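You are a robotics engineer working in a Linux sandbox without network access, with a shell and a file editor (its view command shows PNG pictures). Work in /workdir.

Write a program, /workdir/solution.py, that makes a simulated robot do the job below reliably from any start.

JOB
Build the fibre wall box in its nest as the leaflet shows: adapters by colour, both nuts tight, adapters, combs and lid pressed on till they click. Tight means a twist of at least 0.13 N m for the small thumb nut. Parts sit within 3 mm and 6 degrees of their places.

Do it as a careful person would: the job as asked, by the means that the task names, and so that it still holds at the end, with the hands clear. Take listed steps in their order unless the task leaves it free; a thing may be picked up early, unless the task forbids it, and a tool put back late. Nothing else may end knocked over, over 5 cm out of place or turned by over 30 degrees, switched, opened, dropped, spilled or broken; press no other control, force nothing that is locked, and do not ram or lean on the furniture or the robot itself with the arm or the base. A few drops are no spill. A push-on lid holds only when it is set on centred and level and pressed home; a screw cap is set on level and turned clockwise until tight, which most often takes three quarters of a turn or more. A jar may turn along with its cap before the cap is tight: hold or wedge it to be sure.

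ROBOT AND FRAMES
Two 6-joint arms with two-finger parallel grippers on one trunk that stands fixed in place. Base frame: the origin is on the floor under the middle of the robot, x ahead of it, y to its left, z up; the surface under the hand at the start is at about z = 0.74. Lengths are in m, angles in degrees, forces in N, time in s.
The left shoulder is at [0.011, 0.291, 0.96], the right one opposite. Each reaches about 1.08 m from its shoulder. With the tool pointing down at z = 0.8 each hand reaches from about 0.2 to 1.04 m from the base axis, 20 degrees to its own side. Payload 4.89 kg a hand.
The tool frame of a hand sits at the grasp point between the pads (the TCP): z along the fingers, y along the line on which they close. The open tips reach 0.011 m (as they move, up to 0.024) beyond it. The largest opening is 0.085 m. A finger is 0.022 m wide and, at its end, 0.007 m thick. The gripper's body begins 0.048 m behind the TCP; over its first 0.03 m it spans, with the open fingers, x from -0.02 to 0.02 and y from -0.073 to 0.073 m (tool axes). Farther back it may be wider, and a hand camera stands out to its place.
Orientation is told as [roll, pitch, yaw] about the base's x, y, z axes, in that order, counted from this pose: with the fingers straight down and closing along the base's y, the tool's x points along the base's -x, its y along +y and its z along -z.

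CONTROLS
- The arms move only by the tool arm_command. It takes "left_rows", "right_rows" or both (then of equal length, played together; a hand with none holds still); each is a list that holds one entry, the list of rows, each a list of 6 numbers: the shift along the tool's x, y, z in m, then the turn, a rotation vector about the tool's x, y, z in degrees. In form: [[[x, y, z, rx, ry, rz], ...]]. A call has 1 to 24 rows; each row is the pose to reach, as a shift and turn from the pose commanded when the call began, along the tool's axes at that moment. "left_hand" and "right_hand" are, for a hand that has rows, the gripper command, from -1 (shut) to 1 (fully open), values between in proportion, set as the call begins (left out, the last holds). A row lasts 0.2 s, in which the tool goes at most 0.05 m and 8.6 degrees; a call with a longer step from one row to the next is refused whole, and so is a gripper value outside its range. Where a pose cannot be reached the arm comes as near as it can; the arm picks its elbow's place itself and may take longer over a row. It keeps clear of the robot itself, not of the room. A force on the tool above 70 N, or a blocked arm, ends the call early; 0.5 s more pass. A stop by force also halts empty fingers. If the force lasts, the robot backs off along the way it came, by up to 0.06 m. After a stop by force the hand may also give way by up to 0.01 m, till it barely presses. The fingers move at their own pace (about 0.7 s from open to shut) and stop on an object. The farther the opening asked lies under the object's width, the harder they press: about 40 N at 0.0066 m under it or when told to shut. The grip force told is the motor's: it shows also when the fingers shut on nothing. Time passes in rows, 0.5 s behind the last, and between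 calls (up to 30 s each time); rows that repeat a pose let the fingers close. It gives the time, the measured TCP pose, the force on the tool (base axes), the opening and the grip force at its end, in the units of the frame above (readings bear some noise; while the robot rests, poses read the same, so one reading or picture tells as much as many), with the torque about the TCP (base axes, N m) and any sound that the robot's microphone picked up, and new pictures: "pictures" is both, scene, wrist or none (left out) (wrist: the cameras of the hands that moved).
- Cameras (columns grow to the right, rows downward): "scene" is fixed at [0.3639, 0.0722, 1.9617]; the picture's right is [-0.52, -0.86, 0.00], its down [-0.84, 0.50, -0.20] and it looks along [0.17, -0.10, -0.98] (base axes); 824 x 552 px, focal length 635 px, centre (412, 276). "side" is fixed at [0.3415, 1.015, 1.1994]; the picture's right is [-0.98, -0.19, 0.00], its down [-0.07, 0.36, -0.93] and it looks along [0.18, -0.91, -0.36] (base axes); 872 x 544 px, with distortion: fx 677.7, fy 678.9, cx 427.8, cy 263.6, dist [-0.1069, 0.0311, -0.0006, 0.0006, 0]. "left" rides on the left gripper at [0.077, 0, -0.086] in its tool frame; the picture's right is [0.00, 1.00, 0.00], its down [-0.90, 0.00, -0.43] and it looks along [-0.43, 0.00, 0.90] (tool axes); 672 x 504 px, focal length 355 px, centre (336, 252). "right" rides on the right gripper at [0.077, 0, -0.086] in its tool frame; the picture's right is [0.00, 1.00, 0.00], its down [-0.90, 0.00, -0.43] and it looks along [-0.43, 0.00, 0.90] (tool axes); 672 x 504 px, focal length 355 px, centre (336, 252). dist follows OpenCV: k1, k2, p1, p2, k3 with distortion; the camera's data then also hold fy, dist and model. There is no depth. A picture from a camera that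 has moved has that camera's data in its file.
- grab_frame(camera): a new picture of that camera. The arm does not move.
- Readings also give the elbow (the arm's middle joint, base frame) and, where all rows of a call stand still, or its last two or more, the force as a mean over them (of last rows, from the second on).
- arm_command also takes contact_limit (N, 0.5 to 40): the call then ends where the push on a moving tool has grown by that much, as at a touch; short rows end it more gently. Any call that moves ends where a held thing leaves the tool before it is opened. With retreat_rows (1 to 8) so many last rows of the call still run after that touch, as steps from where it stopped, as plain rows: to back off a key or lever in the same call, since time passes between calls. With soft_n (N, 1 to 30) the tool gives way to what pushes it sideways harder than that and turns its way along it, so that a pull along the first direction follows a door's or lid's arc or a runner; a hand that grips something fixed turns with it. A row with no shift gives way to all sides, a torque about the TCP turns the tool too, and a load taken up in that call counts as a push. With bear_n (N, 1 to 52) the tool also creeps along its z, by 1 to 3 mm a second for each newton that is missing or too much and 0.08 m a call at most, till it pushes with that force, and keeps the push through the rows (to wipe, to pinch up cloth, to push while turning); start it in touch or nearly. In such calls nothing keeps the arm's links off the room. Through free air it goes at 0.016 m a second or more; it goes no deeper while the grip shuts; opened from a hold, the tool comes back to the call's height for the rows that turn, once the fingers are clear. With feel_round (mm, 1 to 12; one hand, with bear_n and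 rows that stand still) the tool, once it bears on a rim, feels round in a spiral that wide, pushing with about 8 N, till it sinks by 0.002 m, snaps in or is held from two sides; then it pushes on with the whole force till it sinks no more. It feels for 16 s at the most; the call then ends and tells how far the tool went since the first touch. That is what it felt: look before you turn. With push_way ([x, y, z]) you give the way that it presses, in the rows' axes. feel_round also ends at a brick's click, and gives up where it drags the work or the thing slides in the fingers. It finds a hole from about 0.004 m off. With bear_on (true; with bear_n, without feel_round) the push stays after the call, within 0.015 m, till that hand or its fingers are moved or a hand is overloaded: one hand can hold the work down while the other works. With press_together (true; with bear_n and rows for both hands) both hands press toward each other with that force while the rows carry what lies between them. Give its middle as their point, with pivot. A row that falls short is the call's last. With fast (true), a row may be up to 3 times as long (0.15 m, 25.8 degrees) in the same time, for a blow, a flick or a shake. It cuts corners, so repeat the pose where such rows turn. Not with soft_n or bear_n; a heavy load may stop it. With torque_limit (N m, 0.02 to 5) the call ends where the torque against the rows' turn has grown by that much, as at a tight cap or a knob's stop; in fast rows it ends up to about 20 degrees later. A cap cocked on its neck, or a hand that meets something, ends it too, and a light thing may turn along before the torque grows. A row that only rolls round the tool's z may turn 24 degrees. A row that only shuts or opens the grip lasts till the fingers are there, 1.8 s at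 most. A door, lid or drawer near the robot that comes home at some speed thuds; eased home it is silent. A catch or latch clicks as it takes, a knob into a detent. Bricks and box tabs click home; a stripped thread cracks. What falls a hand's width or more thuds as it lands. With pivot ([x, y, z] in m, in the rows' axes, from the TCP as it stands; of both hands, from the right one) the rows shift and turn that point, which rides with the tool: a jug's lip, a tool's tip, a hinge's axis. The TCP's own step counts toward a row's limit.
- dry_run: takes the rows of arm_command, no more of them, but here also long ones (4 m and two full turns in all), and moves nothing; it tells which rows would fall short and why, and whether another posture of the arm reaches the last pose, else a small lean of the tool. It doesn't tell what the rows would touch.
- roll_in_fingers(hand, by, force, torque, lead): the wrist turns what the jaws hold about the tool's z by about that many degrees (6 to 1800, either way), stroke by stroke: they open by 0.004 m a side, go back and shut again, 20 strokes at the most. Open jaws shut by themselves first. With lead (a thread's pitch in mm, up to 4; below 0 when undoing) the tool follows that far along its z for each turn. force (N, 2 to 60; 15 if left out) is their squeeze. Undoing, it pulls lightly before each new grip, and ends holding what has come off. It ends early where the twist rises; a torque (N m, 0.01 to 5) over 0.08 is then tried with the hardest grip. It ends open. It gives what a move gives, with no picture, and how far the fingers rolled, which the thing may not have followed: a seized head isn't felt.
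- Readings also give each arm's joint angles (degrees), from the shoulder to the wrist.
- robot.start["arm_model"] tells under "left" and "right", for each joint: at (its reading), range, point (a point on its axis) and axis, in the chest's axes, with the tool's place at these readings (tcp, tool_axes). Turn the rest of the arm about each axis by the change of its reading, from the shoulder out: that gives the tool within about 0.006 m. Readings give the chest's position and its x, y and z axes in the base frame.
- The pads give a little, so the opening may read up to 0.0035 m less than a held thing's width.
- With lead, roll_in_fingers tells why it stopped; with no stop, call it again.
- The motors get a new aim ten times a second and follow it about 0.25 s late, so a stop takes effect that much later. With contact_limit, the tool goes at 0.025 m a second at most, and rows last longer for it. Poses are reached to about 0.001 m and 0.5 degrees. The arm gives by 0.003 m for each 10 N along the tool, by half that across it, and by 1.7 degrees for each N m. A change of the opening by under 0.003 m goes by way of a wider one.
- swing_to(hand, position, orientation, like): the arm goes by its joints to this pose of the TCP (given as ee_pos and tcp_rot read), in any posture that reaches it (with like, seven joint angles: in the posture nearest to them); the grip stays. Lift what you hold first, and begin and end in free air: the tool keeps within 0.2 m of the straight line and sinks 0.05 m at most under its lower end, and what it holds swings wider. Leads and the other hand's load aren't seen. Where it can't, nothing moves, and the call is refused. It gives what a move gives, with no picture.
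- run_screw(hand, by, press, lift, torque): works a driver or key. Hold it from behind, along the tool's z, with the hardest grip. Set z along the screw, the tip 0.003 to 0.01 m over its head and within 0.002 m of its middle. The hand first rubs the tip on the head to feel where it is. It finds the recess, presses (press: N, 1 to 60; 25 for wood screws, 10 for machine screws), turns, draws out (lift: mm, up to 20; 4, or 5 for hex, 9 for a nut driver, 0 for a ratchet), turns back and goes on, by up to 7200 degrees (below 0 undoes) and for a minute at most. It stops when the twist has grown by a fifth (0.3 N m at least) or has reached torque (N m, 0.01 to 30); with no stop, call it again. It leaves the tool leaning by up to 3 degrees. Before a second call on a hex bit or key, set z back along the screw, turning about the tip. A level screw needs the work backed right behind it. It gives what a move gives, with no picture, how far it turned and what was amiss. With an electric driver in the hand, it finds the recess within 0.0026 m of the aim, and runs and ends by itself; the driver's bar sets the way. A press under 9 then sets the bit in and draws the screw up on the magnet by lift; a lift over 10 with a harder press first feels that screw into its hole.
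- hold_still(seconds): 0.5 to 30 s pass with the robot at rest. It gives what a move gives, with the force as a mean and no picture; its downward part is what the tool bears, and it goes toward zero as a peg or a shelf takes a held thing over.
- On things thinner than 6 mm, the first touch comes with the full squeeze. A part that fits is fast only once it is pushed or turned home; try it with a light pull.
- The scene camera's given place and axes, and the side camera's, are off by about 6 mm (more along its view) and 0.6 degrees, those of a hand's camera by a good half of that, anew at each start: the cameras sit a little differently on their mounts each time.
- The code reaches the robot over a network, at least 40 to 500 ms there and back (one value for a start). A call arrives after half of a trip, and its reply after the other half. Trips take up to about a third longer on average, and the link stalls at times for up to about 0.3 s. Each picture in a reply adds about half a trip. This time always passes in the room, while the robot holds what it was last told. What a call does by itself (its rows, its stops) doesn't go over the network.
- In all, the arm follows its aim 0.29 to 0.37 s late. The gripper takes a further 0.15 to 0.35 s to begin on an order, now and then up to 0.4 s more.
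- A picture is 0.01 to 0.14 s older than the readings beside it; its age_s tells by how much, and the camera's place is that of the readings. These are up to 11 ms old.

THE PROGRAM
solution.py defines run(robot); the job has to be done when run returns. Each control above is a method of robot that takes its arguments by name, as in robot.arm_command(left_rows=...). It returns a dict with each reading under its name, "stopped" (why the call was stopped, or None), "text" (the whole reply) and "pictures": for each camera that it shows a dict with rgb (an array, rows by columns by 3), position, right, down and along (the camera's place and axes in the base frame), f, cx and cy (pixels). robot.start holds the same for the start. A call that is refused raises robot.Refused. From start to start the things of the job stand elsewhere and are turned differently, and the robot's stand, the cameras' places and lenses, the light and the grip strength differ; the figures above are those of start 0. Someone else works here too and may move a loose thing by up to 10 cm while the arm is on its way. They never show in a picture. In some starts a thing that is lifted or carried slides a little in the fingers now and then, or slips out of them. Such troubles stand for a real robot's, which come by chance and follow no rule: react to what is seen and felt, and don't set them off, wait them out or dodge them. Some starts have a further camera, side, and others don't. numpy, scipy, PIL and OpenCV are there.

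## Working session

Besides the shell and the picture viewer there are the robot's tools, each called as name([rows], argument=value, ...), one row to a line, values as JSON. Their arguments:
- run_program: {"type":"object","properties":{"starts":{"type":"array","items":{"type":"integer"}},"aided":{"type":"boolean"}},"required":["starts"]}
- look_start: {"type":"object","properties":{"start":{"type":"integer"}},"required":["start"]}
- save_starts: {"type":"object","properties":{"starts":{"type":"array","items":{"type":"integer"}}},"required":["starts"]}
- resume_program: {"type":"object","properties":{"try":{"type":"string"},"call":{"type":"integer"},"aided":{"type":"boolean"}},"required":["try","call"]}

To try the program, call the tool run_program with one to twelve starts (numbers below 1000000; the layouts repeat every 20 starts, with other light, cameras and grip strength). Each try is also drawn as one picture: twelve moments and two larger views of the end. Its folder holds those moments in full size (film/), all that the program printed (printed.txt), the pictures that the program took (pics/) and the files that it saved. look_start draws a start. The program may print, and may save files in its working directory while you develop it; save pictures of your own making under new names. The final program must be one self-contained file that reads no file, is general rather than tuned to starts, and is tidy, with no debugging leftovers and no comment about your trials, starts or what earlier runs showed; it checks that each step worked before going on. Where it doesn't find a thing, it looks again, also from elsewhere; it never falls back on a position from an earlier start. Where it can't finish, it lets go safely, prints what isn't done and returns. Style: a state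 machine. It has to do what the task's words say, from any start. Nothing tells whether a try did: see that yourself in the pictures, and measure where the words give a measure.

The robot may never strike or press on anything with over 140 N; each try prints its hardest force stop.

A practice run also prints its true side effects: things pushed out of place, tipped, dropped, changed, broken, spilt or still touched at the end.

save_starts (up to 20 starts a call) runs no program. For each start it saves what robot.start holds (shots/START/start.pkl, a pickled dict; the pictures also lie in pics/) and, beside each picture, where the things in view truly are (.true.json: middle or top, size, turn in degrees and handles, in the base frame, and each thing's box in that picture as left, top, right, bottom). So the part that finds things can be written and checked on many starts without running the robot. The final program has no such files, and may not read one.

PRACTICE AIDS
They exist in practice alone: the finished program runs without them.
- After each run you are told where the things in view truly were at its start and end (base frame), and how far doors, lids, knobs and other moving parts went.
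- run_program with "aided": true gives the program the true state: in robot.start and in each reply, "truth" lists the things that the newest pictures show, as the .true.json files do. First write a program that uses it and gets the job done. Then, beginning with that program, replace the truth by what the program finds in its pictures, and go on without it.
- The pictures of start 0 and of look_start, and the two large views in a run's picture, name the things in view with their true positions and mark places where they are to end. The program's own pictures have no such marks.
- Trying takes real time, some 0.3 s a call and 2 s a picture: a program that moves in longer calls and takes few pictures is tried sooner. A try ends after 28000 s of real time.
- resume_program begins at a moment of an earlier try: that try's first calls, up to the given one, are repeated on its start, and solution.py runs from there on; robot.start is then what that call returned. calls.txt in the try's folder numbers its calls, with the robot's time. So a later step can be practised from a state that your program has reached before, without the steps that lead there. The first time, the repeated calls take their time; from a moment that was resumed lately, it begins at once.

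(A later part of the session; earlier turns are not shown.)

```bash
cd /workdir && cat src/e_plan.py src/c3_stray.py
```

```text
# ---------------------------------------------------------------- what stands where

class Scene:
    """The bench with the box, the parts fitted in it and the loose parts."""

    def __init__(self, box, bench):
        self.box, self.bench = box, bench
        self.loose, self.fitted, self.trails = [], [], {}
        x, y = np.indices(np.array(Bench.CELLS) * Bench.CELL) + Bench.CORNER[:, None, None]
        self.surroundings = np.float32(np.where(y < bench.wall_y, 1000, 0))
        if bench.leaflet:
            self.surroundings += bench.leaflet.heights(x, y)

    def assembly(self, box):
        """Shapes and poses of the box and of what is fitted in it."""
        return [(BOX, box), (BOX_FITTINGS, box)] + [(s.kind.shape, box @ s.seat) for s in self.fitted]

    def things(self, box=None, without=None):
        """Shapes and poses of all that is known to stand on the bench."""
        return self.assembly(box or self.box) + [(p.kind.shape, p.pose) for p in self.loose if p is not without]

    def update(self, chart):
        """Takes in the loose parts that the chart shows and forgets those that it shows gone."""
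        for shape, pose in self.assembly(self.box) + [(p.kind.shape, p.pose) for p in self.loose if p.astray]:
            chart.take(shape, pose)
        if self.bench.leaflet:
            chart.take(self.bench.leaflet, self.bench.leaflet.pose)
        for part in [p for p in self.loose if not p.astray and chart.lacks(p)]:
            self.forget(part)
        for new in chart.find_parts():
            rivals = [p for p in self.loose if not p.astray and (p.covers(new) or new.covers(p))]
            if not self.bench.holds(new.pose.p[None])[0] or any(self.outranks(p, new) for p in rivals):
                continue
            self.loose = [p for p in self.loose if p not in rivals] + [new]

    @staticmethod
    def outranks(old, new):
        if old.kind is new.kind:
            return old.seen_from < 0.8 * new.seen_from and np.linalg.norm(old.pose.p - new.pose.p) < 5
        return old.kind.size[0] > 2 * new.kind.size[0] and old.kind.paint == new.kind.paint

    def forget(self, part):
        self.loose.remove(part)
        self.lose(part.kind, part.pose.p, part.pose.p)

    def lose(self, kind, start, end):
        """Notes on which way a part went missing, in stretches that one look can cover."""
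        marks = np.linspace(start, end, 2 + int(np.linalg.norm(end - start) / 280))
        self.trails[kind] = list(zip(marks, marks[1:]))

    def next_trail(self, kind):
        """The latest stretch not yet searched, or else the way across the box."""
        stretches = self.trails.get(kind)
        return stretches.pop() if stretches else tuple(self.box([(0, -150, 0), (0, 150, 0)]))

    def parts(self, kind):
        return [p for p in self.loose if p.kind is kind]


class Relief:
    """The height of everything in the scene over each mm of the bench, widened by a margin."""

    def __init__(self, scene, margin, without=None):
        things = scene.things(without=without)
        self.z = scene.box.p[2]
        heights = np.zeros_like(scene.surroundings)
        for hull in sorted((pose(h) for shape, pose in things for h in shape.hulls), key=lambda h: h[:, 2].max()):
            cells = np.int32(np.round((hull[:, :2] - Bench.CORNER)[:, ::-1] * 8))
            cv2.fillConvexPoly(heights, cv2.convexHull(cells), float(hull[:, 2].max() - self.z), shift=3)
        disc = cv2.getStructuringElement(cv2.MORPH_ELLIPSE, (2 * margin + 1,) * 2)
        self.heights = cv2.dilate(np.maximum(heights, scene.surroundings), disc)

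    def depth(self, points, floor=0.0):
        """How deep the deepest of these points lies in something; below zero if all are clear."""
        cells = np.clip(np.int32(np.round(points[..., :2] - Bench.CORNER)), 0, np.array(self.heights.shape) - 1)
        return (np.maximum(self.heights[cells[..., 0], cells[..., 1]], floor) + self.z - points[..., 2]).max(-1)


@cache
def hand_points(opening, width):
    """Points on the underside of the hand, for fingers that close from opening to width."""
    tip, half = tip_reach(width), opening / 2
    points = [(x, y, -70) for x in (55, 78, 100) for y in (0, 16, 32)]
    points += [(x, y, -42) for x in (-20, 0, 20) for y in (30, 45, 60, 73)]
    points += [(x, y, tip - up) for x in np.linspace(-11, 11, 7) for up in (0, 8, 20)
               for y in np.linspace(width / 2, half + 7.5, 5)]
    points += [(x, half + out, tip - up) for x in (-7.5, 0, 7.5) for out, up in ((11, 6), (15, 14), (22, 36))]
    for radius, z in ((48, -80), (60, -160), (75, -230), (75, -300)):
        points += [(radius * np.cos(a), radius * np.sin(a), z) for a in np.linspace(0, np.pi, 9)]
    return np.vstack([points, np.array(points) * (1, -1, 1)])


@cache
def body_points(kind):
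    """Points on the bottom and the top of the block that holds a part."""
    x, y = [np.linspace(-size / 2, size / 2, int(size / 8) + 2) for size in kind.size[:2]]
    return np.array(list(product(x, y, (0, kind.size[2]))))


# ---------------------------------------------------------------- planning

VANTAGE_DISTANCE = 140.0
LEANS = (0, -8, 8, -15, 15, -22, 22, -30, 30)
STEEPEST_LAYING = 60.0


@dataclass(frozen=True, eq=False)
class Grip:
    """A way to hold a kind of part. A plain one is good for fitting it; others only for moving it.

    tool is the tool's pose in the part's frame; laying is its pose over the spot where it lays the part.
    """
    cost: float
    tool: Pose
    laying: Pose
    width: float
    opening: float
    plain: bool


def leaning_tool(x, z, lean, width):
    """The tool that closes along y with its tips at x and z, its camera's side lowered by lean."""
    axes = turn((0, -lean, 0)) @ DOWN
    return Pose(np.array([x, 0, z]) - axes[:, 2] * tip_reach(width), axes)


def upright_holds(kind):
    """Cost, tool, laying, width and plainness of the holds on a part whose top is up."""
    length, width, height = kind.size
    if kind.round or kind.knob:
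        lines = [(0.01 * (yaw % 90), yaw, 0, kind.knob or width, True) for yaw in range(0, 360, 15)]
    else:
        def offsets(size):
            return np.linspace(-1, 1, 9 if size > 60 else 5) * min(0.42 * size, 62)

        lines = [(25 * abs(x) / length, yaw, x, width, x == 0) for yaw in (0, 180) for x in offsets(length)]
        if kind.flange:
            lines += [(9, yaw, x, 12.4, False) for yaw in (90, 270) for x in (-13.5, 13.5)]
        elif length < 80:
            lines += [(3 + length / 10 + 25 * abs(y) / width, yaw, y, length, False)
                      for yaw in (90, 270) for y in offsets(width)]
    for (cost, yaw, offset, across, square), lean, lift in product(lines, LEANS, (0, 2.5, 5)):
        if height - kind.tip_height - lift > 2:
            plain = square and lean == 0 and lift == 0
            laying = leaning_tool(offset + 0.22 * lean,
                                  kind.tip_height + lift + 11 * abs(np.sin(np.radians(lean))), lean, across)
            yield (cost + 0.35 * abs(lean) + 0.6 * lift ** 2 + 12 * (not plain),
                   Pose.flat(0, 0, 0, yaw) @ laying, laying, across, plain)


def tipped_holds(kind):
    """The same for a part on its side or back. Where it can, the hand lays it on a better face."""
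    def uprightness(r):
        return r[2, 2] if kind.sided else abs(r[2, 2])

    for lying in np.round(Rotation.create_group("O").as_matrix()):
        length, across, height = abs(lying) @ kind.size
        if uprightness(lying) > 0.5:
            continue
        to_part = Pose(kind.middle, lying.T)
        helps = uprightness(turn((0, 90, 0)) @ lying) > uprightness(lying) + 0.5
        for lean, lift in ((30, 0), (15, 0), (0, 0), (0, 5)):
            ahead, up = 11 * np.cos(np.radians(lean)), 11 * np.sin(np.radians(lean))
            tool = leaning_tool(min(length / 2 + 1 - ahead, 5) * helps,
                                max(1.5 + up + lift - height / 2, height / 2 - 17), lean, across)
            swung = Pose(r=turn((0, (STEEPEST_LAYING + lean) * helps, 0)))
            points = np.vstack([tool(hand_points(across + 9, across)), to_part.inv()(body_points(kind))])
            laying = (swung @ tool).shifted(dz=0.6 - swung(points)[:, 2].min())
            yield (30 + 2 * lift + (0.3 * (30 - lean) + 0.15 * length if helps else 25 + 0.2 * lean),
                   to_part @ tool, laying, across, False)


@cache
def grips(kind):
    """All ways to hold this kind, the best first."""
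    found = [Grip(cost + risk, tool, laying, width, min(width + play, WIDE_OPEN), plain)
             for cost, tool, laying, width, plain in [*upright_holds(kind), *tipped_holds(kind)]
             for play, risk in ((14, 0), (9, 1.5), (5, 5), (3, 12)) if width + play < WIDE_OPEN + 4]
    return sorted(found, key=lambda grip: grip.cost)


@dataclass
class Grasp:
    """A grip on one part by one arm. It is direct if the arm can go on to fit the part."""
    cost: float
    arm: Arm
    part: Part
    grip: Grip
    tool: Pose
    direct: bool


def in_hand(kind, grip):
    """The part's pose in the tool frame. A round part counts as turned with the hand."""
    return (grip.laying if kind.round else grip.tool).inv()


def seat_pose(scene, arm, step, held):
    """The tool pose that puts a part, held like this, in its seat. None if out of reach."""
    poses = [arm.box @ step.seat @ Pose.flat(0, 0, 0, yaw) @ held.inv() for yaw in (0, 180)]
    poses = [pose for pose in poses if arm.leeway(pose, scene.bench.wall_y) > 5]
    return min(poses, key=lambda pose: abs(arm.posture(pose)[2]), default=None)


def plan_grasp(scene, arms, step, part, relief, failed=()):
    """The best grasp of this part, or None. It prefers the first arm and shuns tool poses that failed."""
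    best = None
    for grip in grips(part.kind):
        if best and grip.cost > best.cost:
            break
        tool = part.pose @ grip.tool
        points = tool(hand_points(grip.opening, grip.width))
        if tool.r[2, 2] > -0.65 or relief.depth(points) > -0.5:
            continue
        repeats = sum(np.linalg.norm(tool.p - f.p) < 6 and abs(tool.r[:, 1] @ f.r[:, 1]) > 0.9 for f in failed)
        crowding = sum(relief.depth(points + (dx, dy, 0)) > -0.5 for dx in (-2, 2) for dy in (-2, 2))
        for order, arm in enumerate(arms):
            leeway = min(arm.leeway(pose, scene.bench.wall_y) for pose in (tool, tool.shifted(dz=80)))
            if leeway < 0:
                continue
            direct = (grip.plain and not part.astray
                      and seat_pose(scene, arm, step, in_hand(part.kind, grip)) is not None)
            turning = abs(arm.coordinates(tool)[3] - arm.coordinates(arm.aim)[3])
            cost = (grip.cost + 12 * (grip.plain and not direct) + 3 * min(crowding, 1) + 8 * repeats + 2 * order
                    + 0.15 * max(0, 20 - leeway) + 0.006 * (turning + abs(arm.posture(tool)[2])))
            if best is None or cost < best.cost:
                best = Grasp(cost, arm, part, grip, tool, direct)
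    return best


def spare_places(scene, arms, step, grip):
    """Tool poses that lay the held part on free bench from where it can be fitted, the nearest first."""
    arm, kind, wall_y = arms[0], step.kind, scene.bench.wall_y
    now = arm.tool @ grip.laying.inv()
    wide, narrow = Relief(scene, 24), Relief(scene, 1)
    hand = hand_points(grip.width + 9, grip.width)
    spots = [scene.box((x, y, 0)) for x in range(-280, 81, 20) for y in range(-340, 421, 20)]
    for spot in sorted(spots, key=lambda spot: np.linalg.norm(spot - now.p)):
        for swing in (0, 45, -45, 90, -90, 135, -135, 180):
            tool = Pose.flat(*spot, now.yaw + swing) @ grip.laying
            place = Pose.flat(*spot, (tool @ in_hand(kind, grip)).yaw)
            ground = place(body_points(kind))
            if (spot[0] > 400 and wide.depth(ground) < 0.1 and wide.depth(tool(hand[hand[:, 2] < -40])) < -3
                    and arm.leeway(tool, wall_y) > 10
                    and scene.bench.holds(np.vstack([ground + (d, d, 0) for d in (-30, 30)])).all()
                    and any(a.leeway(tool_pose(tool.p, 0), wall_y) > 25 for a in arms)):
                grasp = plan_grasp(scene, arms, step, Part(kind, place), narrow)
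                if grasp and grasp.direct and grasp.cost < 5:
                    yield tool
                break


def plan_vantage(scene, arm, spot, yaw):
    """A tool pose that points at the spot from as nearly above it as the arm can, or None."""
    relief = Relief(scene, 10)
    homeward = (arm.rest.p - spot) * (1, 1, 0) + (-150, 50, 0)
    homeward /= np.linalg.norm(homeward)
    for lean in range(0, 41, 8):
        for back in (0, 40, 80):
            pose = tool_pose(spot + back * homeward, yaw, lean * np.cross((0, 0, 1), homeward)[:2])
            pose.p -= VANTAGE_DISTANCE * pose.r[:, 2]
            if arm.leeway(pose, scene.bench.wall_y) > 10 and relief.depth(pose(hand_points(WIDE_OPEN, WIDE_OPEN)), 70) < -10:
                return pose
    return None


def plan_route(scene, arm, goal, points, floor):
    """The rows of a way to the goal that keeps these tool points over everything, or None."""
    relief = Relief(scene, 10)
    start, end = arm.coordinates(arm.aim), arm.coordinates(goal)
    back = min(start[0], end[0], scene.box.p[0])
    detours = ([], [(back, start[1], start)], [(back, end[1], end)],
               [(back - 60, start[1], start), (back - 60, end[1], end)])
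    best = (np.inf, None)
    for detour in detours:
        corners = [start] + [np.r_[x, y, like[2:]] for x, y, like in detour] + [end]
        course = np.vstack([np.linspace(a, b, 2 + int(np.delete(abs(b - a), 2).max() / 8))
                            for a, b in zip(corners, corners[1:])])
        needed = course[:, 2] + [relief.depth(pose(points), floor) + 10 for pose in poses_of(course)]
        run = np.r_[0, np.cumsum(np.linalg.norm(np.diff(course[:, :2], axis=0), axis=1))]
        hump = np.minimum(np.maximum.accumulate(needed), np.maximum.accumulate(needed[::-1])[::-1])
        ends = np.maximum(hump[[0, -1]], (start[2], end[2]))
        hump[[0, -1]] = ends
        course[:, 2] = (hump[None] - 0.6 * abs(run[:, None] - run[None])).max(1)
        cost = run[-1] + 4 * course[:, 2].max()
        if cost < best[0] and all(arm.leeway(pose, scene.bench.wall_y) > -8 for pose in poses_of(course)):
            best = (cost, course)
        if best[1] is not None and needed.max() < scene.box.p[2] + 140:
            break
    if best[1] is None:
        return None
    course = best[1]
    legs = [([start, course[0]], 30), (course, 45), ([course[-1], end], 30)]
    return [pose for leg, stride in legs if np.ptp(leg, axis=0).max() > 0.05
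            for pose in eased(np.array(leg), stride)] or [goal]


# ---------------------------------------------------------------- finding a part that fell

SECTORS = 8


@cache
def aspects(kind):
    """Directions all round a part, with points and tangents of the edges seen from each."""
    z = np.linspace(-0.99, 0.99, 120)
    around, radius = 2.4 * np.arange(len(z)), np.sqrt(1 - z * z)
    directions = np.stack([radius * np.cos(around), radius * np.sin(around), z], 1)
    points, tangents = [], []
    for direction in directions:
        p, t = kind.shape.edges(kind.middle + 250 * direction)
        pick = np.linspace(0, len(p) - 1, 40).astype(int)
        points.append(p[pick] - kind.middle)
        tangents.append(t[pick])
    return np.float32(directions), np.float32(points), np.float32(tangents)


def sector_of(along):
    """In which sector of a half turn each of these directions in a picture lies."""
    return np.int32(np.round(np.arctan2(along[..., 1], along[..., 0]) / np.pi * SECTORS)) % SECTORS


class Traces:
    """The edges and the paint in a picture that the known things do not account for."""

    def __init__(self, view, tone, kind, known, leaflet):
        self.view, self.kind, self.clear = view, kind, view.clear()
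        if leaflet:
            self.clear &= ~view.cover(leaflet, leaflet.pose)
        self.clear[0, 0] = False
        self.explained = np.zeros((SECTORS, *self.clear.shape), np.uint8)
        alike = np.zeros_like(self.clear)
        for shape, pose in known:
            if kind.paint == "grey" or shape in (kind.shape, NUT.shape, SPOOL.shape, NEST_CORNERS):
                alike |= view.cover(shape, pose)
            _, uv, normals = view.outline(shape, pose)
            along = normals[:, ::-1] * (1, -1)
            for start, end, sector in zip(np.int32(uv - 5 * along), np.int32(uv + 5 * along), sector_of(along)):
                for beside in (-1, 0, 1):
                    cv2.line(self.explained[(sector + beside) % SECTORS], start, end, 1, 6)
        field = grain(view)
        strength = np.linalg.norm(field, axis=2)
        self.edges = [np.float32(np.clip(-2 * field @ (np.cos(a), np.sin(a)) - strength, 0, 1) * self.clear)
                      for a in 2 * np.pi * np.arange(SECTORS) / SECTORS]
        relative = tones(view) - tone
        painted = paints(relative)[kind.paint] & ((relative[..., 0] < -0.3) | (kind is not GROMMET))
        self.paint = np.where(painted, np.where(grown(alike, 3), 0.1, 1.0), -1.0) * self.clear
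        self.merits = None

    def spread(self, width):
        """Lets each edge count over this many pixels."""
        window = (width, width)
        self.merits = np.float32([
            np.maximum(cv2.blur(cv2.dilate(edges * (1 - explained), np.ones(window)), window) - 0.25,
                       np.where(explained * edges > 0.2, 0, -1)) * self.clear
            for edges, explained in zip(self.edges, self.explained)])

    def pixels(self, points):
        """Rows and columns of points in the camera's frame; the blank first pixel if out of sight."""
        uv = np.int32(points[..., :2] / np.maximum(points[..., 2:], 1) * np.float32(self.view.focal)
                      + np.float32(self.view.centre + 0.5))
        inside = ((uv >= 0) & (uv < self.clear.shape[::-1])).all(-1)
        return uv[..., 1] * inside, uv[..., 0] * inside

    def score(self, middles, rotations):
        """How well the part fits the picture in each of these poses."""
        directions, points, tangents = aspects(self.kind)
        camera = self.view.camera
        axes, offsets = np.float32(camera.r.T @ rotations), np.float32(camera.inv()(middles))[:, None]
        aspect = (-offsets @ axes @ directions.T)[:, 0].argmax(1)
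        outline, ahead = [vectors[aspect] @ axes.transpose(0, 2, 1) for vectors in (points, tangents)]
        inside, outline = 0.6 * outline[:, ::3] + offsets, outline + offsets
        along = ahead[..., :2] * outline[..., 2:] - outline[..., :2] * ahead[..., 2:]
        return (self.merits[(sector_of(along), *self.pixels(outline))].mean(1)
                + 0.3 * self.paint[self.pixels(inside)].mean(1))


class Hunt:
    """Searches several pictures for a part that may lie anywhere and anyhow near a trail."""

    def __init__(self, views, tone, kind, scene):
        self.views, self.kind, self.known = views, kind, scene.things()
        self.relief = Relief(scene, 0)
        corners = (NEST_CORNERS, scene.box)
        self.traces = [Traces(view, tone, kind, self.known + [corners], scene.bench.leaflet) for view in views]
        self.random = np.random.default_rng(0)

    def score(self, middles, rotations):
        return np.mean([traces.score(middles, rotations) for traces in self.traces], 0)

    def toss(self, trail, tilt):
        """The best of many random poses that rest on something near the trail: middles and rotations."""
        kind, random, count = self.kind, self.random, 10000
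        start, end = trail
        middles = start + random.random((count, 1)) * (end - start) + random.normal(0, 40, (count, 3))
        flips = np.eye(3)[random.choice(2, count)] * random.choice(kind.tipping_angles, (count, 1))
        rotations = (turn(random.random((count, 1)) * (0, 0, 360))
                     @ turn(random.normal(0, (tilt, tilt, 0), (count, 3))) @ turn(flips))
        body = np.array(list(product(np.linspace(-0.45, 0.45, 7), (-0.45, 0, 0.45), (-0.5, 0.5)))) * kind.size
        middles[:, 2] += self.relief.depth(body @ rotations.transpose(0, 2, 1) + middles[:, None])
        best = np.argsort(-self.score(middles, rotations))[:20]
        return middles[best], rotations[best]

    def climb(self, middles, rotations, axes, keep):
        """Improves each pose by random steps along the axes and keeps the best ones."""
        count, tries = len(middles), 24
        swing = np.degrees(np.array([3.5, 3.5, 2]) / np.linalg.norm(self.kind.size))
        for _ in range(6):
            size = (count * tries, len(axes))
            steps = (self.random.normal(0, 1, size) * (self.random.random(size) < 0.6)) @ axes
            steps[::tries] = 0
            middles = np.repeat(middles, tries, 0) + steps[:, :3]
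            rotations = turn(steps[:, 3:] * swing) @ np.repeat(rotations, tries, 0)
            scores = self.score(middles, rotations).reshape(count, tries)
            best = scores.argmax(1) + tries * np.arange(count)
            middles, rotations = middles[best], rotations[best]
        best = np.argsort(-scores.max(1))[:keep]
        return middles[best], rotations[best]

    def best_fit(self, trail, tilts, axes):
        """Works from coarse to fine. Returns the best pose with its support and its merit."""
        kind, poses, fits = self.kind, None, []
        for width, keep in zip((9, 5, 5, 3) if kind.size[0] < 100 else (15, 9, 5, 3), (150, 80, 40, 8)):
            for traces in self.traces:
                traces.spread(width)
            poses = poses or map(np.concatenate, zip(*[self.toss(trail, tilt) for tilt in tilts]))
            poses = self.climb(*poses, axes * width / 4, keep)
        for middle, rotation in zip(*poses):
            pose, support = fit_edges(self.views, kind.shape, Pose(middle - rotation @ kind.middle, rotation),
                                      axes, (4, 3, 2, 1.5), self.known)
            fits.append((kind.simplest(pose), support, self.score(pose(kind.middle)[None], pose.r[None])[0]))
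        return max(fits, key=lambda fit: fit[1] + fit[2])

    def find(self, trail):
        """The part as it lies, or None. It is taken to lie flat unless a tilt fits clearly better."""
        flat = self.best_fit(trail, [0] * 8, FLAT_AXES)
        tilted = self.best_fit(trail, [4, 8, 12, 16] * 4, np.eye(6))
        pose, support, merit = flat if min(flat[1] / 0.8 - tilted[1], flat[2] / 0.9 - tilted[2]) > 0 else tilted
        if support < 0.65 or merit < 0.33:
            return None
        return Part(self.kind, pose, np.inf, astray=pose.r[2, 2] < 0.9999 or abs(pose.p[2] - self.relief.z) > 1)
```

```bash
cd /workdir && cat src/f_job.py src/z_dev.py ex/drop2.py
```

```text
# ---------------------------------------------------------------- the job

SURVEY_STATIONS = ((780, -18), (690, 0), (470, 0))
SURVEY_LANES = (280, 170, 350)
NUT_FREE, NUT_HELD_LIGHTLY = 23.0, 13.5
NUT_TURNS = 4.5
NUT_TWISTS = (0.18, 0.17, 0.16, 0.15, 0.14)
SIDE_STEPS = ((0, 0), (0.7, 0.5), (-0.7, -0.5), (0.7, -0.7), (-0.7, 0.7), (1.5, 0), (-1.5, 0), (0, 1.5), (0, -1.5))
ATTEMPTS_PER_STEP = 45


class State(Enum):
    SURVEY = auto()
    APPROACH = auto()
    SEARCH = auto()
    GRASP = auto()
    CARRY = auto()
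    SET_ASIDE = auto()
    INSERT = auto()
    PRESS = auto()
    SCREW = auto()
    RELEASE = auto()
    CHECK = auto()
    RECOVER = auto()
    LEAVE = auto()
    DONE = auto()


class Job:
    """The state machine. Each state is a method of its name that returns the next state."""

    def __init__(self, robot):
        self.robot = robot
        self.arms = [Arm(robot, "left"), Arm(robot, "right")]
        self.scene = self.grasp_plan = self.grasp_view = self.held = self.seat = None
        self.surveys = self.searches = self.attempts = 0
        self.failed_grasps = []

    @property
    def arm(self):
        return self.arms[0]

    @property
    def to_do(self):
        return STEPS[len(self.scene.fitted) if self.scene else 0:]

    @property
    def step(self):
        return self.to_do[0]

    def work(self):
        state = State.SURVEY
        while state is not State.DONE:
            self.attempts += state in (State.APPROACH, State.RECOVER)
            try:
                if self.attempts > ATTEMPTS_PER_STEP and state is not State.LEAVE:
                    raise Impasse("too many attempts at one step")
                state = getattr(self, state.name.lower())()
            except (Setback, self.robot.Refused) as why:
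                print(f"Setback in {state.name}: {why}")
                state = State.DONE if state is State.LEAVE else State.RECOVER
            except Impasse as why:
                print(f"Can't go on: {why}")
                state = State.DONE if state is State.LEAVE else State.LEAVE
        print("Not done: " + ", ".join(s.name for s in self.to_do) if self.to_do else "The box is built.")

    # ---- moving and looking

    def route(self, goal):
        """The way for the working hand, with what it holds, over everything in the scene, or None."""
        width = round(self.arm.opening)
        if not self.held:
            return plan_route(self.scene, self.arm, goal, hand_points(WIDE_OPEN, width), 50)
        points = np.vstack([hand_points(width, width), self.held(body_points(self.step.kind))])
        return plan_route(self.scene, self.arm, goal, points, 14)

    def travel(self, goal, opening=None):
        rows = self.route(goal)
        if rows is None:
            raise Setback("no free way for the arm")
        self.arm.follow(rows, opening)

    def take_over(self, arm):
        """Makes this arm the working one and puts the other to rest."""
        if arm is not self.arm:
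            self.travel(self.arm.rest, WIDE_OPEN)
            self.arms.reverse()

    def note(self, arm, view):
        self.scene.update(Chart(view, arm.bench_tone, arm.box.p[2]))

    def sweep(self):
        """Pictures of the whole bench from both hands, each time from other places."""
        lane = SURVEY_LANES[self.surveys % len(SURVEY_LANES)]
        self.surveys += 1
        views = {}
        for arm in self.arms:
            views[arm] = []
            for x, pitch in SURVEY_STATIONS:
                arm.move(tool_pose((x, lane * arm.side, arm.rest.p[2]), 0, (0, pitch)), WIDE_OPEN)
                views[arm].append(arm.look())
            arm.move(arm.rest)
        return views

    def look_along(self, start, end):
        """Pictures of the ground between two points, from both sides."""
        views = []
        for share, side in ((0.75, 1), (0.75, -1), (0.25, -1), (0.25, 1)):
            spot = np.r_[(start + share * (end - start))[:2], self.scene.box.p[2]]
            pose = plan_vantage(self.scene, self.arm, spot, side * (45 + 60 * share) + 10 * self.searches)
            if pose:
                self.travel(pose, WIDE_OPEN)
                views.append(self.arm.look())
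        return views

    def measure_box(self, arm, nest):
        """Calibrates the arm's camera on the box. Returns whether the model fits the pictures."""
        views = []
        for place, yaw, lean in (((-10, 0, 150), 0, (0, 0)), ((-30, 0, 110), 0, (0, -25)),
                                 ((-20, -30, 85), -90, (0, 0)), ((-20, 30, 85), 90, (0, 0)),
                                 ((-20, 0, 110), 90 * arm.side, (-22 * arm.side, 0))):
            arm.move(tool_pose(nest(place), yaw + nest.yaw, lean))
            views.append(arm.look())
        arm.rise(60)
        arm.move(arm.rest)
        arm.mount_error[:] = 0
        arm.box, support = calibrate(views, nest)
        return support > 0.6

    def pinpoint(self, part, view):
        """Fits a loose part's pose to a close picture. Returns whether it is really there."""
        kind, others = part.kind, self.scene.things(self.arm.box, without=part)
        turns = (0, -12, 12, -25, 25) if kind.size[0] < 40 and not kind.round else (0,)
        pose, support = max((fit_edges([view], kind.shape, part.pose @ Pose.flat(0, 0, 0, yaw),
                                       kind.free_axes, (9, 6, 4, 3, 2, 1.5), others) for yaw in turns),
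                            key=itemgetter(1))
        if support > 0.45:
            part.pose = pose
        return support > 0.45

    def in_fingers(self, view):
        """The pose of the part that the fingers have just shut on, in the tool frame."""
        plan, kind, tool = self.grasp_plan, self.step.kind, view.tool
        if not plan.direct:
            return in_hand(kind, plan.grip)
        place = tool @ in_hand(kind, plan.grip)
        length = np.r_[tool.r[:2, 0], 0] / np.linalg.norm(tool.r[:2, 0])
        place.p += length * ((plan.part.pose.p - place.p) @ length)
        place.p[2] = plan.part.pose.p[2]
        axes = np.r_[length, 0, 0, 0][None]
        if kind.knob:
            place.r, axes = plan.part.pose.r, FLAT_AXES
        fitted, support = max((fit_edges([view], kind.shape, place.shifted(*shift * length), axes, (3, 2, 1.5),
                                         self.scene.things(self.arm.box)) for shift in (0, -1.5, 1.5)),
                              key=lambda fit: fit[1] - 0.05 * np.linalg.norm(fit[0].p - place.p))
        return tool.inv() @ (fitted if support > 0.5 else place)

    def is_seated(self, views):
        kind, seat = self.step.kind, self.arm.box @ self.step.seat
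        found, support = fit_edges(views, kind.shape, seat, kind.free_axes, (6, 4, 3, 2, 1.5),
                                   self.scene.things(self.arm.box))
        return support > 0.45 and np.linalg.norm(found.p - seat.p) < 2.5 and found.angle_to(seat) < 5

    def holds_part(self):
        return abs(self.arm.opening - self.grasp_plan.grip.width + 1) < 3

    def let_go(self):
        self.arm.grip(self.arm.opening + 9)
        self.held = None
        self.arm.rise(self.step.kind.viewing_height)

    # ---- states

    def survey(self):
        """Finds the nest, calibrates both hand cameras on it and lists the loose parts."""
        if self.surveys == len(SURVEY_LANES):
            raise Impasse("the box in its nest is not to be found")
        views = self.sweep()
        nest = find_nest(sum(views.values(), []))
        if nest is None or not all(self.measure_box(arm, nest) for arm in self.arms):
            return State.SURVEY
        charts = []
        for arm in self.arms:
            arm.bench_tone = bench_tone(views[arm])
            charts += [Chart(view, arm.bench_tone, arm.box.p[2]) for view in views[arm]]
        self.scene = Scene(self.arm.box, Bench(charts, self.arm.box))
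        for chart in charts:
            self.scene.update(chart)
        return State.APPROACH

    def missing(self):
        kinds = [step.kind for step in self.to_do]
        return [kind for kind in kinds if len(self.scene.parts(kind)) < kinds.count(kind)]

    def choose(self, parts):
        plans = [plan_grasp(self.scene, self.arms, self.step, part, Relief(self.scene, 1, part),
                            self.failed_grasps) for part in parts]
        if not any(plans):
            raise Impasse(f"no way to take hold of the {self.step.kind.name}")
        return min(filter(None, plans), key=lambda plan: plan.cost)

    def approach(self):
        """Brings a hand over the next part and measures where it lies now."""
        kind = self.step.kind
        if self.missing() and self.searches < (2 if self.scene.parts(kind) else 7):
            return State.SEARCH
        if not self.scene.parts(kind):
            raise Impasse(f"no {kind.name} is to be found")
        plan = self.choose(self.scene.parts(kind))
        self.take_over(plan.arm)
        self.travel(plan.tool.shifted(dz=kind.viewing_height), WIDE_OPEN)
        view = self.arm.look()
        self.note(self.arm, view)
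        near = [p for p in self.scene.parts(kind) if np.linalg.norm(p.pose.p - plan.part.pose.p) < 12]
        if not near:
            raise Setback(f"the {kind.name} is not where it was")
        if not self.pinpoint(near[0], view):
            self.scene.forget(near[0])
            raise Setback(f"what looked like the {kind.name} does not fit its shape")
        self.grasp_plan, self.searches = self.choose(near[:1]), 0
        return State.GRASP

    def search(self):
        """Looks for a missing part: in turn closely where it went missing, and over the whole bench."""
        self.searches += 1
        if self.searches % 2:
            kind = self.missing()[0]
            trail = self.scene.next_trail(kind)
            self.take_over(max(self.arms, key=lambda arm: arm.side * np.mean(trail, 0)[1] + 100 * (arm is self.arm)))
            views = {self.arm: self.look_along(*trail)}
            part = views[self.arm] and Hunt(views[self.arm], self.arm.bench_tone, kind, self.scene).find(trail)
            if part:
                self.scene.loose.append(part)
        else:
            self.travel(self.arm.rest, WIDE_OPEN)
            views = self.sweep()
        for arm in views:
            for view in views[arm]:
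                self.note(arm, view)
        return State.APPROACH

    def grasp(self):
        """Closes on the part and notes how it sits in the fingers."""
        plan = self.grasp_plan
        self.take_over(plan.arm)
        arm, above = self.arm, plan.tool.shifted(dz=50)
        if arm.aim.angle_to(above) > 10 or np.hypot(*(arm.aim.p - above.p)[:2]) > 12:
            self.travel(above)
        self.scene.forget(plan.part)
        self.failed_grasps.append(plan.tool)
        arm.move(above, plan.grip.opening)
        arm.descend(plan.tool)
        self.grasp_view = arm.look(opening=0)
        if not self.holds_part():
            raise Setback(f"the fingers closed to {arm.opening:.0f} mm, not on the {plan.part.kind.name}")
        self.failed_grasps.pop()
        self.held = self.in_fingers(self.grasp_view)
        return State.CARRY if plan.direct else State.SET_ASIDE

    def carry(self):
        """Takes the part over its seat and makes sure that it has not slid."""
        self.seat = seat_pose(self.scene, self.arm, self.step, self.held)
        if self.seat is None:
            return State.SET_ASIDE
        self.travel(self.seat.shifted(dz=self.step.entry + 10))
        view = self.arm.look()
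        if not self.holds_part():
            raise Setback("the part is no longer in the fingers")
        if has_slid(self.grasp_view, view, self.step.kind.shape, self.held):
            raise Setback("the part has slid in the fingers")
        return State.INSERT

    def set_aside(self):
        """Lays the held part on free bench, to take it anew. After a mishap it must be found again."""
        plan, kind = self.grasp_plan, self.step.kind
        places = spare_places(self.scene, self.arms, self.step, plan.grip)
        place = next((place for place in places if self.route(place.shifted(dz=25))), self.grasp_view.tool)
        self.travel(place.shifted(dz=25))
        self.arm.lower(place.shifted(dz=-6), 5, pace=3)
        pose = place @ self.held
        self.let_go()
        if plan.direct or plan.part.astray:
            self.scene.lose(kind, pose.p, pose.p)
        else:
            self.scene.loose.append(Part(kind, Pose.flat(*pose.p[:2], self.arm.box.p[2], pose.yaw), np.inf))
        return State.APPROACH

    def insert(self):
        """Lowers the part into its guides, trying a little to each side if it stands on them."""
        arm, step = self.arm, self.step
        arm.clicked = False
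        for dx, dy in SIDE_STEPS:
            arm.move(self.seat.shifted(dx, dy, step.entry + 4))
            arm.lower(self.seat.shifted(dx, dy, -2), 10, pace=2)
            if arm.clicked:
                return State.RELEASE
            if not self.holds_part():
                raise Setback("the part is no longer in the fingers")
            if arm.tool.p[2] - self.seat.p[2] < step.standoff + 1.6:
                return State.SCREW if step.kind is NUT else State.RELEASE
            arm.move(arm.aim.shifted(dz=self.seat.p[2] + step.entry + 4 - arm.aim.p[2]), stride=10)
        raise Setback(f"{step.name} does not go into its seat")

    def screw(self):
        """Runs the nut down in long strokes with a light grip, then tightens it to a set twist."""
        arm = self.arm
        self.held = None
        stud, height = (arm.box @ self.step.seat).p[:2], arm.tool.p[2]
        turns = 0.0
        for _ in range(11):
            arm.grip(NUT_FREE)
            arm.roll(stud, height, 135)
            arm.grip(NUT_HELD_LIGHTLY)
            stopped = arm.roll(stud, max(height - 0.75 * THREAD_PITCH, self.seat.p[2]), -135, torque_limit=0.06)
            stroke = (135 - arm.roll_angle) / 360
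            turns, height = turns + stroke, max(height - stroke * THREAD_PITCH, self.seat.p[2])
            if stopped and turns > NUT_TURNS:
                break
        for twist in NUT_TWISTS if turns > NUT_TURNS else ():
            arm.grip(NUT_FREE)
            arm.roll(stud, height, 0)
            if arm.tighten(twist):
                print(f"{self.step.name}: tightened to {twist} N m after {turns:.1f} turns")
                return State.RELEASE
        self.let_go()
        raise Impasse(f"{self.step.name} does not come down tight")

    def release(self):
        self.let_go()
        return State.PRESS if self.step.click_force and not self.arm.clicked else State.CHECK

    def press(self):
        """Pushes on the part's top with the finger tips, a little harder each time, until it clicks."""
        arm, step = self.arm, self.step
        opening = self.grasp_plan.grip.width - 15
        top = Pose((arm.box @ step.seat)((0, 0, step.kind.size[2] + tip_reach(opening))), self.seat.r)
        arm.move(top.shifted(dz=12), opening)
        arm.lower(top.shifted(dz=-2), 6)
        for _ in range(12):
            if arm.clicked or arm.force[2] > step.click_force:
                break
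            arm.send([arm.aim.shifted(dz=-dz) for dz in (1.5, 3, 3, 3)])
        arm.move(self.seat.shifted(dz=step.kind.viewing_height), stride=20)
        if not arm.clicked:
            self.scene.lose(step.kind, top.p, top.p)
            raise Setback(f"{step.name} does not click")
        return State.CHECK

    def check(self):
        """Looks whether the part sits in its place, and if in doubt again from the sides."""
        step, seat = self.step, self.seat.p
        if not (self.is_seated([self.arm.look(WIDE_OPEN)]) or self.is_seated(self.look_along(seat, seat))):
            self.scene.lose(step.kind, seat, seat)
            raise (Impasse if step.standoff else Setback)(f"{step.name} does not sit in its place")
        self.scene.fitted.append(step)
        self.attempts, self.failed_grasps = 0, []
        return State.APPROACH if self.to_do else State.LEAVE

    def recover(self):
        """Gets the hand free and empty after a setback."""
        arm = self.arm
        if self.scene is None:
            return State.SURVEY
        if self.held and self.holds_part():
            return State.SET_ASIDE
        if self.held:
            self.scene.lose(self.step.kind, self.grasp_view.tool.p, arm.tool.p)
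        self.held = None
        arm.grip(arm.opening + 9)
        arm.rise(30)
        return State.APPROACH

    def leave(self):
        """Puts down what is held and takes the hands clear."""
        if self.held:
            self.set_aside()
        if self.scene:
            self.travel(self.arm.rest, WIDE_OPEN)
        return State.DONE


def run(robot):
    Job(robot).work()


import pickle, sys, time, traceback
np.set_printoptions(precision=1, suppress=True, linewidth=200)
LOG = []; CALLS = [0]; JOB = [None]; ST = ['']
_F = open('dev.txt', 'w'); _print = print
def print(*a, **k):
    _print(*a, file=_F, flush=True)
    if str(a[0]).startswith(('Setback', "Can't", 'Not done', 'The box', 'Traceback')): _print(*[str(x)[:150] for x in a])
_tighten = Arm.tighten
def tighten(self, twist):
    r = _tighten(self, twist); CALLS[0] += 1
    print(f"   #{CALLS[0]} t{self.reply['t']:.0f} tighten", twist, r, self.reply['stopped'], self.reply.get('fingers rolled'), self.reply.get('heard'), self.tool.p); return r
Arm.tighten = tighten
def _pp(p): return None if p is None else (p.p.copy(), p.r.copy())
_send = Arm.send
def send(self, poses, opening=None, **o):
    z0 = self.aim
    r = _send(self, poses, opening, **o); CALLS[0] += 1
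    j = JOB[0]
    ref = j.seat if j and j.seat is not None and ST[0] in ('insert', 'press', 'screw', 'release') else poses[-1]
    print(f"   #{CALLS[0]} t{self.reply['t']:.0f} {self.name[0]} n{len(poses)} p{self.tool.p} d{self.tool.p - ref.p} a{self.tool.angle_to(ref):.1f} F{self.force} T{self.twist:.2f} w{self.opening:.1f} g{self.reply[self.name + '_grip_force']:.0f}",
          opening if opening is not None else '', self.reply.get('heard') or '', (r or '')[:90])
    if 'pictures' in o:
        pic = dict(self.reply['pictures'][self.name]); pic.pop('rgb')
        LOG.append(dict(call=CALLS[0], tag=ST[0] + ' ' + (j.to_do[0].name if j.to_do else ''), h=self.name, pic=pic, tool=_pp(self.tool), opening=self.opening,
                        me=self.mount_error.copy(), held=_pp(j.held), box=_pp(self.box), truth=self.reply.get('truth'), tone=self.bench_tone,
                        fitted=len(j.scene.fitted) if j.scene else 0, loose=[(p.kind.name, _pp(p.pose)) for p in j.scene.loose] if j.scene else []))
    return r
Arm.send = send
def _wrap(name):
    f = getattr(Job, name)
    def g(self):
        ST[0] = name; t = time.process_time()
        print(f"{name.upper()} {self.to_do[0].name if self.to_do else ''}")
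        r = f(self)
        if name == 'survey' and self.scene:
            print('  boxes', [(a.box.p, round(a.box.yaw, 2), a.mount_error) for a in self.arms], 'missing', [k.name for k in self.missing()], len(self.scene.loose))
        if name == 'approach' and r is State.GRASP:
            g_ = self.grasp_plan; print('  plan', g_.arm.name, g_.part.pose.p, round(g_.part.pose.yaw, 1), round(g_.cost, 1), g_.direct, 'astray' if g_.part.astray else '', 'grip', g_.grip.tool.p, round(g_.grip.tool.yaw), round(g_.grip.tool.tilt), 'lay', round(g_.grip.laying.tilt), 'w', g_.grip.width, g_.grip.opening, 'tool tilt', round(g_.tool.tilt))
        if name == 'grasp': print('  held', self.held.p, round(self.held.tilt, 1), round(self.held.yaw, 1))
        return r
    setattr(Job, name, g)
for _s in State:
    if _s is not State.DONE: _wrap(_s.name.lower())
_fit = fit_edges
def fit_edges(views, shape, pose, axes, *a, **k):
    p, s = _fit(views, shape, pose, axes, *a, **k)
    if ST[0] == 'check': print(f"     fit check d{p.p - pose.p} a{p.angle_to(pose):.1f} s{s:.2f}")
    return p, s
_find = Hunt.find; _best = Hunt.best_fit
def best_fit(self, *a):
    r = _best(self, *a); print('     hunt fit', r[0](self.kind.middle), 'up %.2f yaw %.0f s%.2f m%.2f' % (r[0].r[2, 2], r[0].yaw, r[1], r[2])); return r
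def find(self, trail):
    r = _find(self, trail); print('HUNT', self.kind.name, r and (r.astray, round(float(np.degrees(np.arccos(np.clip(r.pose.r[2, 2], -1, 1)))))), np.array(trail).ravel())
    for e in LOG[-len(self.views):]: e.update(trail=trail, wall=JOB[0].scene.bench.wall_y, fit=[s.name for s in JOB[0].scene.fitted], kind=self.kind.name)
    return r
Hunt.find = find; Hunt.best_fit = best_fit
_slid = has_slid
def has_slid(*a):
    r = _slid(*a); print('     slid', r); return r
def run(robot):
    JOB[0] = Job(robot)
    try: JOB[0].work()
    except Exception: print(traceback.format_exc()); _print(traceback.format_exc()[-400:])
    finally: pickle.dump(LOG, open('log.pkl', 'wb')); print('cpu', time.process_time())


# dev: closed-loop forced drops
_carry = Job.carry
DROPPED = set()
def carry(self):
    arm, step = self.arm, self.step
    if not hasattr(self, 'rng'): self.rng = np.random.default_rng(int(abs(arm.box.p[0] * 1000 + arm.box.p[1] * 77777)))
    rng = self.rng
    if step.name in DROPPED: return _carry(self)
    DROPPED.add(step.name)
    if rng.random() > 0.45: return _carry(self)
    seat = seat_pose(self.scene, arm, step, self.held); width = round(arm.opening)
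    rows = self.route(seat.shifted(dz=step.entry + 10))
    i = int(rng.integers(3, max(4, len(rows) - 1)))
    if step.kind.size[0] < 100 and step.kind is not SPOOL and rng.random() < 0.5:
        at = rows[i]; c = arm.coordinates(at)
        goal = Pose(at.p, at.r @ turn((0, 55 * np.sign((at.r @ turn((0, 55, 0)))[2, 0]), 0))); goal.p[2] = max(goal.p[2], arm.box.p[2] + 62)
        if arm.leeway(goal, self.scene.bench.wall_y) > 5 and Relief(self.scene, 10).depth(goal(hand_points(width + 12, width))) < -5 and self.route(goal):
            print('FORCED tip', step.name); self.travel(goal); arm.grip(width + 12); arm.grip(0)
            raise Setback('forced tip')
    print('FORCED drop', step.name)
    arm.follow(rows[:i]); arm.send(rows[i:i + 5], opening=width + 12); arm.grip(0)
    raise Setback('forced drop')
Job.carry = carry
```

```bash
cd /workdir && cat an.py lib.py t15.py t16.py t17.py t18.py show.sh
```

```text
import sys,re,glob,os
for d in sorted(sum([glob.glob('runs/'+a+'*') for a in sys.argv[1:]],[])):
    f=d+'/dev.txt' if os.path.exists(d+'/dev.txt') else d+'/printed.txt'
    T=open(f).read().split('\n'); st='';name=''; out=[]; dur={}; t0=0; ins=[]; sl=[]; ch=[]; ref=None; g=0
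    for l in T:
        m=re.match(r'([A-Z_]{4,}) (.*)',l)
        if m:
            if st=='INSERT' and last: ins.append(f"{last[0]:.1f}"+(f"x{n}" if n>1 else '')+('!' if last[1] else ''))
            st,name=m.groups(); n=0; last=None
        m=re.search(r'#(\d+) t(\d+) . n(\d+) p\[(.*?)\] d\[(.*?)\].*F\[(.*?)\]',l)
        if m:
            t=int(m[2]); dur[st]=dur.get(st,0)+t-t0; t0=t
            if st=='INSERT' and (int(m[3])>5): 
                z=float(m[5].split()[-1]); last=(z,'stopped' in l); n+= 1 if ((z<8 or 'stopped' in l) and not (int(m[3])>20 and 'stopped' not in l)) else 0
            mg=re.search(r' g(\d+)',l); g=max(g,int(mg[1])) if mg and st=='GRASP' else g
        m=re.search(r'fit (\S+) d\[(.*?)\] a(\S+) s(\S+)',l)
        if m:
            v=[float(x) for x in m[2].split()]; r=sum(x*x for x in v)**.5
            if m[1]=='slide_seen' and st=='GRASP': ref=r*(1 if v[2]>0 else -1)
            if m[1]=='slide_seen' and st=='CARRY': sl.append(f"{r*(1 if v[2]>0 else -1)-ref:.1f}")
            if m[1]=='check': ch.append((r,float(m[3]),float(m[4])))
        if l.startswith(('Setback',"Can't",'Not done','Traceback','SEARCH','SET_ASIDE')) or 'thud' in l or ' pop' in l or 'crack' in l or (' tighten 0' in l and 'True' not in l): out.append(f"[{t0}s {name}] {l[:130]}" if not l.startswith(('SEARCH','SET_ASIDE')) else l[:2]+':'+l.split(' ',1)[1])
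    print('==',d,'t',t0,'grip',g,'built' if 'The box is built.' in T else 'FAILED','snaps',sum(l.count('snap')-l.count(' pop') for l in T), 'check max %.1f %.1f min s %.2f'%(max(c[0] for c in ch),max(c[1] for c in ch),min(c[2] for c in ch)) if ch else '')
    if os.environ.get('V'): print('  ins',' '.join(ins))
    print('  ',' | '.join(out))
import glob,pickle,time,json,sys
for f in ('a_geom','b_model','c_vision','c2_find','d_arm','e_plan','c3_stray'): exec(open(f'/workdir/src/{f}.py').read())
from dev import draw
NAMES={'cable grommet':GROMMET,'fibre spool':SPOOL,'splitter module':SPLITTER,'cable clamp bar':BAR,'white splice cassette':CASSETTE,'cassette cover':COVER,'blue adapter':BLUE_ADAPTER,'green adapter':GREEN_ADAPTER,'small thumb nut':NUT,'splice comb':COMB}
def true_parts(things):
    if isinstance(things,dict): things=things['things']
    return [Part(NAMES[t['name']],Pose.flat(t['centre'][0]*1000,t['centre'][1]*1000,740,t['yaw']+(90 if t['name']=='splice comb' else 0))) for t in things if t['name'] in NAMES]
def layout(s):
    P=[]
    for f in glob.glob(f'/workdir/shots/{s%20}/pics/*.true.json'):
        for p in true_parts(json.load(open(f))):
            if not any(np.linalg.norm(q.pose.p-p.pose.p)<3 for q in P): P.append(p)
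    return P
def mkview(e,me): return View(e['pic'],np.array(me),e['opening'],Pose(*e['tool']))
def survey(d):
    L=pickle.load(open(d+'/log.pkl','rb')); R={e['h']:e for e in L if e['tag']=='result'}
    return [(e['h'],mkview(e,R[e['h']]['me'])) for e in L if e['tag']=='survey'],Pose(*R['right']['box']),L
KN={k.name:k for k in KINDS}; NAMES['wall box lid']=LID; SN={s.name:s for s in STEPS}
def load(run): 
    L=pickle.load(open(f'/workdir/runs/{run}/log.pkl','rb'))
    F=sorted(f for f in glob.glob(f'/workdir/runs/{run}/pics/*.png') if '/000_' not in f)
    F.sort(key=lambda f:int(f.split('/')[-1].split('_')[0]))
    assert len(F)==len(L),(len(F),len(L))
    for e,f in zip(L,F): e['run']=run; e['file']=f
    return L
def view_of(e):
    pic=dict(e['pic'],rgb=cv2.imread(e['file'])[...,::-1])
    return View(pic,np.array(e['me']),e['opening'],Pose(*e['tool']))
def things(e):
    t=e['truth'] or []
    return t['things'] if isinstance(t,dict) else t
def kind_of(e): return SN[e['tag'].split(' ',1)[1]].kind
def montage(ims,n=3,f='v/a.png'):
    while len(ims)%n: ims.append(0*ims[0])
    cv2.imwrite(f,np.vstack([np.hstack(ims[i:i+n]) for i in range(0,len(ims),n)]))
from lib import *
import os,itertools
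np.set_printoptions(precision=0,suppress=True,linewidth=200)
def cases(pat):
    for d in sorted(glob.glob('runs/'+pat+'*')):
        run=os.path.basename(d); L=load(run)
        for tag,g in itertools.groupby([e for e in L if e['tag'].startswith('stray')],key=lambda e:e['tag']):
            g=list(g); k=kind_of(g[0]); known=[p[0] for n,p in g[0]['loose'] if n==k.name]+[(Pose(*g[0]['box'])@SN[n].seat).p for n in g[0]['fit'] if SN[n].kind is k]
            ts=[t for e in g for t in things(e) if NAMES.get(t['name']) is k and not any(np.linalg.norm(np.array(t['centre'][:2])*1000-q[:2])<5 for q in known)]
            yield run,k,g,(ts[0] if ts else None)
if __name__=='__main__':
    for run,k,g,t in cases('014'):
        print(run[-2:],k.name,len(g),t and (np.array(t['centre'])*1000-g[0]['box'][0],t['tilt']))
from t15 import *
from types import SimpleNamespace as NS
import pickle
def leaflet_of(run):
    L=load(run); S=[e for e in L if e['tag'].startswith('survey')][:6]; last={e['h']:e for e in L if e['tone'] is not None}
    ch=[]
    for e in S:
        if e['h'] in last:
            l=last[e['h']]; ch.append(Chart(view_of(dict(e,me=l['me'])),l['tone'],l['box'][0][2]))
    return Bench(ch,Pose(*L[-1]['box']))
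leaflet_of=cache(leaflet_of)
def scene_of(e):
    sc=Scene(Pose(*e['box']),leaflet_of(e['run'])); sc.fitted=[SN[n] for n in e['fit']]
    sc.loose=[Part(KN[n],Pose(*p)) for n,p in e['loose']]; return sc
if __name__=='__main__':
    C=list(cases('014')); sel=[int(a) for a in sys.argv[1:]] or range(len(C)); ims=[]
    for i in sel:
        run,k,g,t=C[i]; e=g[0]; sc=scene_of(e); V=[view_of(x) for x in g]; t0=time.time()
        if os.environ.get('K'): k=KN[os.environ['K']]
        a,b=e['trail']; a=a if np.linalg.norm(a-b)<300 else b+(a-b)*300/np.linalg.norm(a-b)
        h=Hunt(V,e['tone'],k,sc); p=h.find((a,b))
        if p is None: print(i,run[-2:],k.name,'NONE',flush=True); continue
        pose=p.pose; tilt=np.degrees(np.arccos(pose.r[2,2].clip(-1,1)))
        err=None if t is None else np.round(pose(k.middle)-np.array(t['centre'])*1000,1).tolist()
        print(i,run[-2:],k.name,'astray' if p.astray else 'level',f'tilt {tilt:.0f}',t and t['tilt'],err,f'{time.time()-t0:.0f}s',flush=True)
        v=max(V,key=lambda v:len(v.outline(k.shape,pose)[0]))
        try: im=draw(v,[(k.shape,pose)],k=2 if k.size[0]<100 else 1,roi=(400,400))
        except Exception: im=np.zeros((400,400,3),np.uint8)
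        cv2.putText(im,f'{i} {k.name}',(5,20),0,.6,(0,255,255),2); ims.append(im)
    if ims: montage(ims[:20],5,os.environ.get('O','v/a.png'))
# offline: plan grasp + spare place for the stray cases, and for synthetic tipped parts
from t16 import *
exec(open('src/f_job.py').read())
class R:
    start=pickle.load(open('shots/0/start.pkl','rb')); Refused=KeyError
def job_of(e):
    j=Job(R); j.scene=scene_of(e)
    for a in j.arms: a.box=j.scene.box; a.aim=a.tool=a.rest
    return j
def trial(j,k,part,label):
    step=next(s for s in STEPS if s.kind is k); Job.step=property(lambda self:step)
    j.scene.loose.append(part); t0=time.time()
    g=plan_grasp(j.scene,j.arms,step,part,Relief(j.scene,1,part))
    if not g: print(label,'NO GRASP'); j.scene.loose.remove(part); return
    j.arms.sort(key=lambda a:a is not g.arm); j.held=None; j.arm.aim=j.arm.tool=j.arm.rest; j.arm.opening=85
    r0=j.route(g.tool.shifted(dz=50))
    j.scene.loose.remove(part); j.arm.aim=j.arm.tool=g.tool; j.arm.opening=g.grip.width; j.held=in_hand(k,g.grip); n=0; place=None
    for p in spare_places(j.scene,j.arms,step,g.grip):
        n+=1; rows=j.route(p.shifted(dz=25))
        if rows: place=p; break
    print(label,g.arm.name,f'cost {g.cost:.0f} tool tilt {g.tool.tilt:.0f} w {g.grip.width:.0f}/{g.grip.opening:.0f} route',bool(r0),'place#',n,place and (place.p,lean_of(place),round(j.arm.posture(place)[2]),'up %.2f'%(place@j.held).r[2,2],'maxrot %.1f'%max(a.angle_to(b) for a,b in zip(rows,rows[1:]))),f'{time.time()-t0:.0f}s',flush=True)
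    j.arm.aim=j.arm.tool=j.arm.rest
if __name__=='__main__':
    C=list(cases('014')); rng=np.random.default_rng(int(sys.argv[1]))
    for it in range(int(sys.argv[2])):
        run,_,g,t=C[rng.integers(len(C))]; j=job_of(g[0]); k=[GROMMET,BLUE_ADAPTER,BAR,NUT,SPLITTER,COMB][it%6]
        rel=Relief(j.scene,1)
        while 1:
            ang=rng.choice([90,-90]+[180]*k.sided); r=turn((0,0,rng.uniform(0,360)))@turn(np.eye(3)[0 if k in(BAR,SPLITTER,BLUE_ADAPTER) else rng.integers(2)]*ang)
            m=j.scene.box((rng.uniform(-200,100),rng.uniform(-300,200),0)); m[2]+=(abs(r)@k.size)[2]/2
            pose=k.simplest(Pose(m-r@k.middle,r)); pts=pose(body_points(k))
            if (rel.heights[tuple(np.int32(pts[:,:2]-Bench.CORNER).T)]==0).all(): break
        trial(j,k,Part(k,pose,astray=True),f'{k.name} {ang} {m}')
from t17 import *
def last_hunt(run,idx=-1):
    L=load(run); H=[i for i,e in enumerate(L) if 'kind' in e]; G=[list(g) for _,g in itertools.groupby(H,key=lambda i:(L[i]['kind'],str(L[i]['trail']),i-H.index(i)))]
    return L,[[L[i] for i in g] for g in G]
def crop(e,p,k=3,n=400):
    v=view_of(e); uv=v.project(np.array(p,float)); im=cv2.resize(v.rgb,None,fx=k,fy=k,interpolation=cv2.INTER_CUBIC)
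    im=(255*np.clip(im/220.,0,1)**.7).astype(np.uint8)[...,::-1].copy()
    return cv2.getRectSubPix(im,(n,n),(float(uv[0]*k),float(uv[1]*k)))
if __name__=='__main__':
    ims=[]
    for run,i,p in (('015_start60',0,(448,3,751)),('015_start64',0,(670,74,761))):
        L,G=last_hunt(run); ims+=[crop(e,p) for e in G[i]]
        print([t for e in G[i] for t in things(e) if 'grommet' in t['name']][:2])
    L=load('015_start63'); print(leaflet_of('015_start63').wall_y)
    ims+=[crop(e,(759,-548,747),1) for e in L[-12:] if view_of(e).shows(np.array([[759,-548,747.]]))[0]][:4]
    montage(ims,4)
#!/bin/bash
# show.sh run "^START" nth "^END"
awk -v a="$2" -v n=${3:-1} -v e="${4:-^CHECK}" '$0~a{c++} c>=n{print; if(p&&$0~e)exit; p=1}' runs/$1/dev.txt | cut -c1-${W:-130}
```

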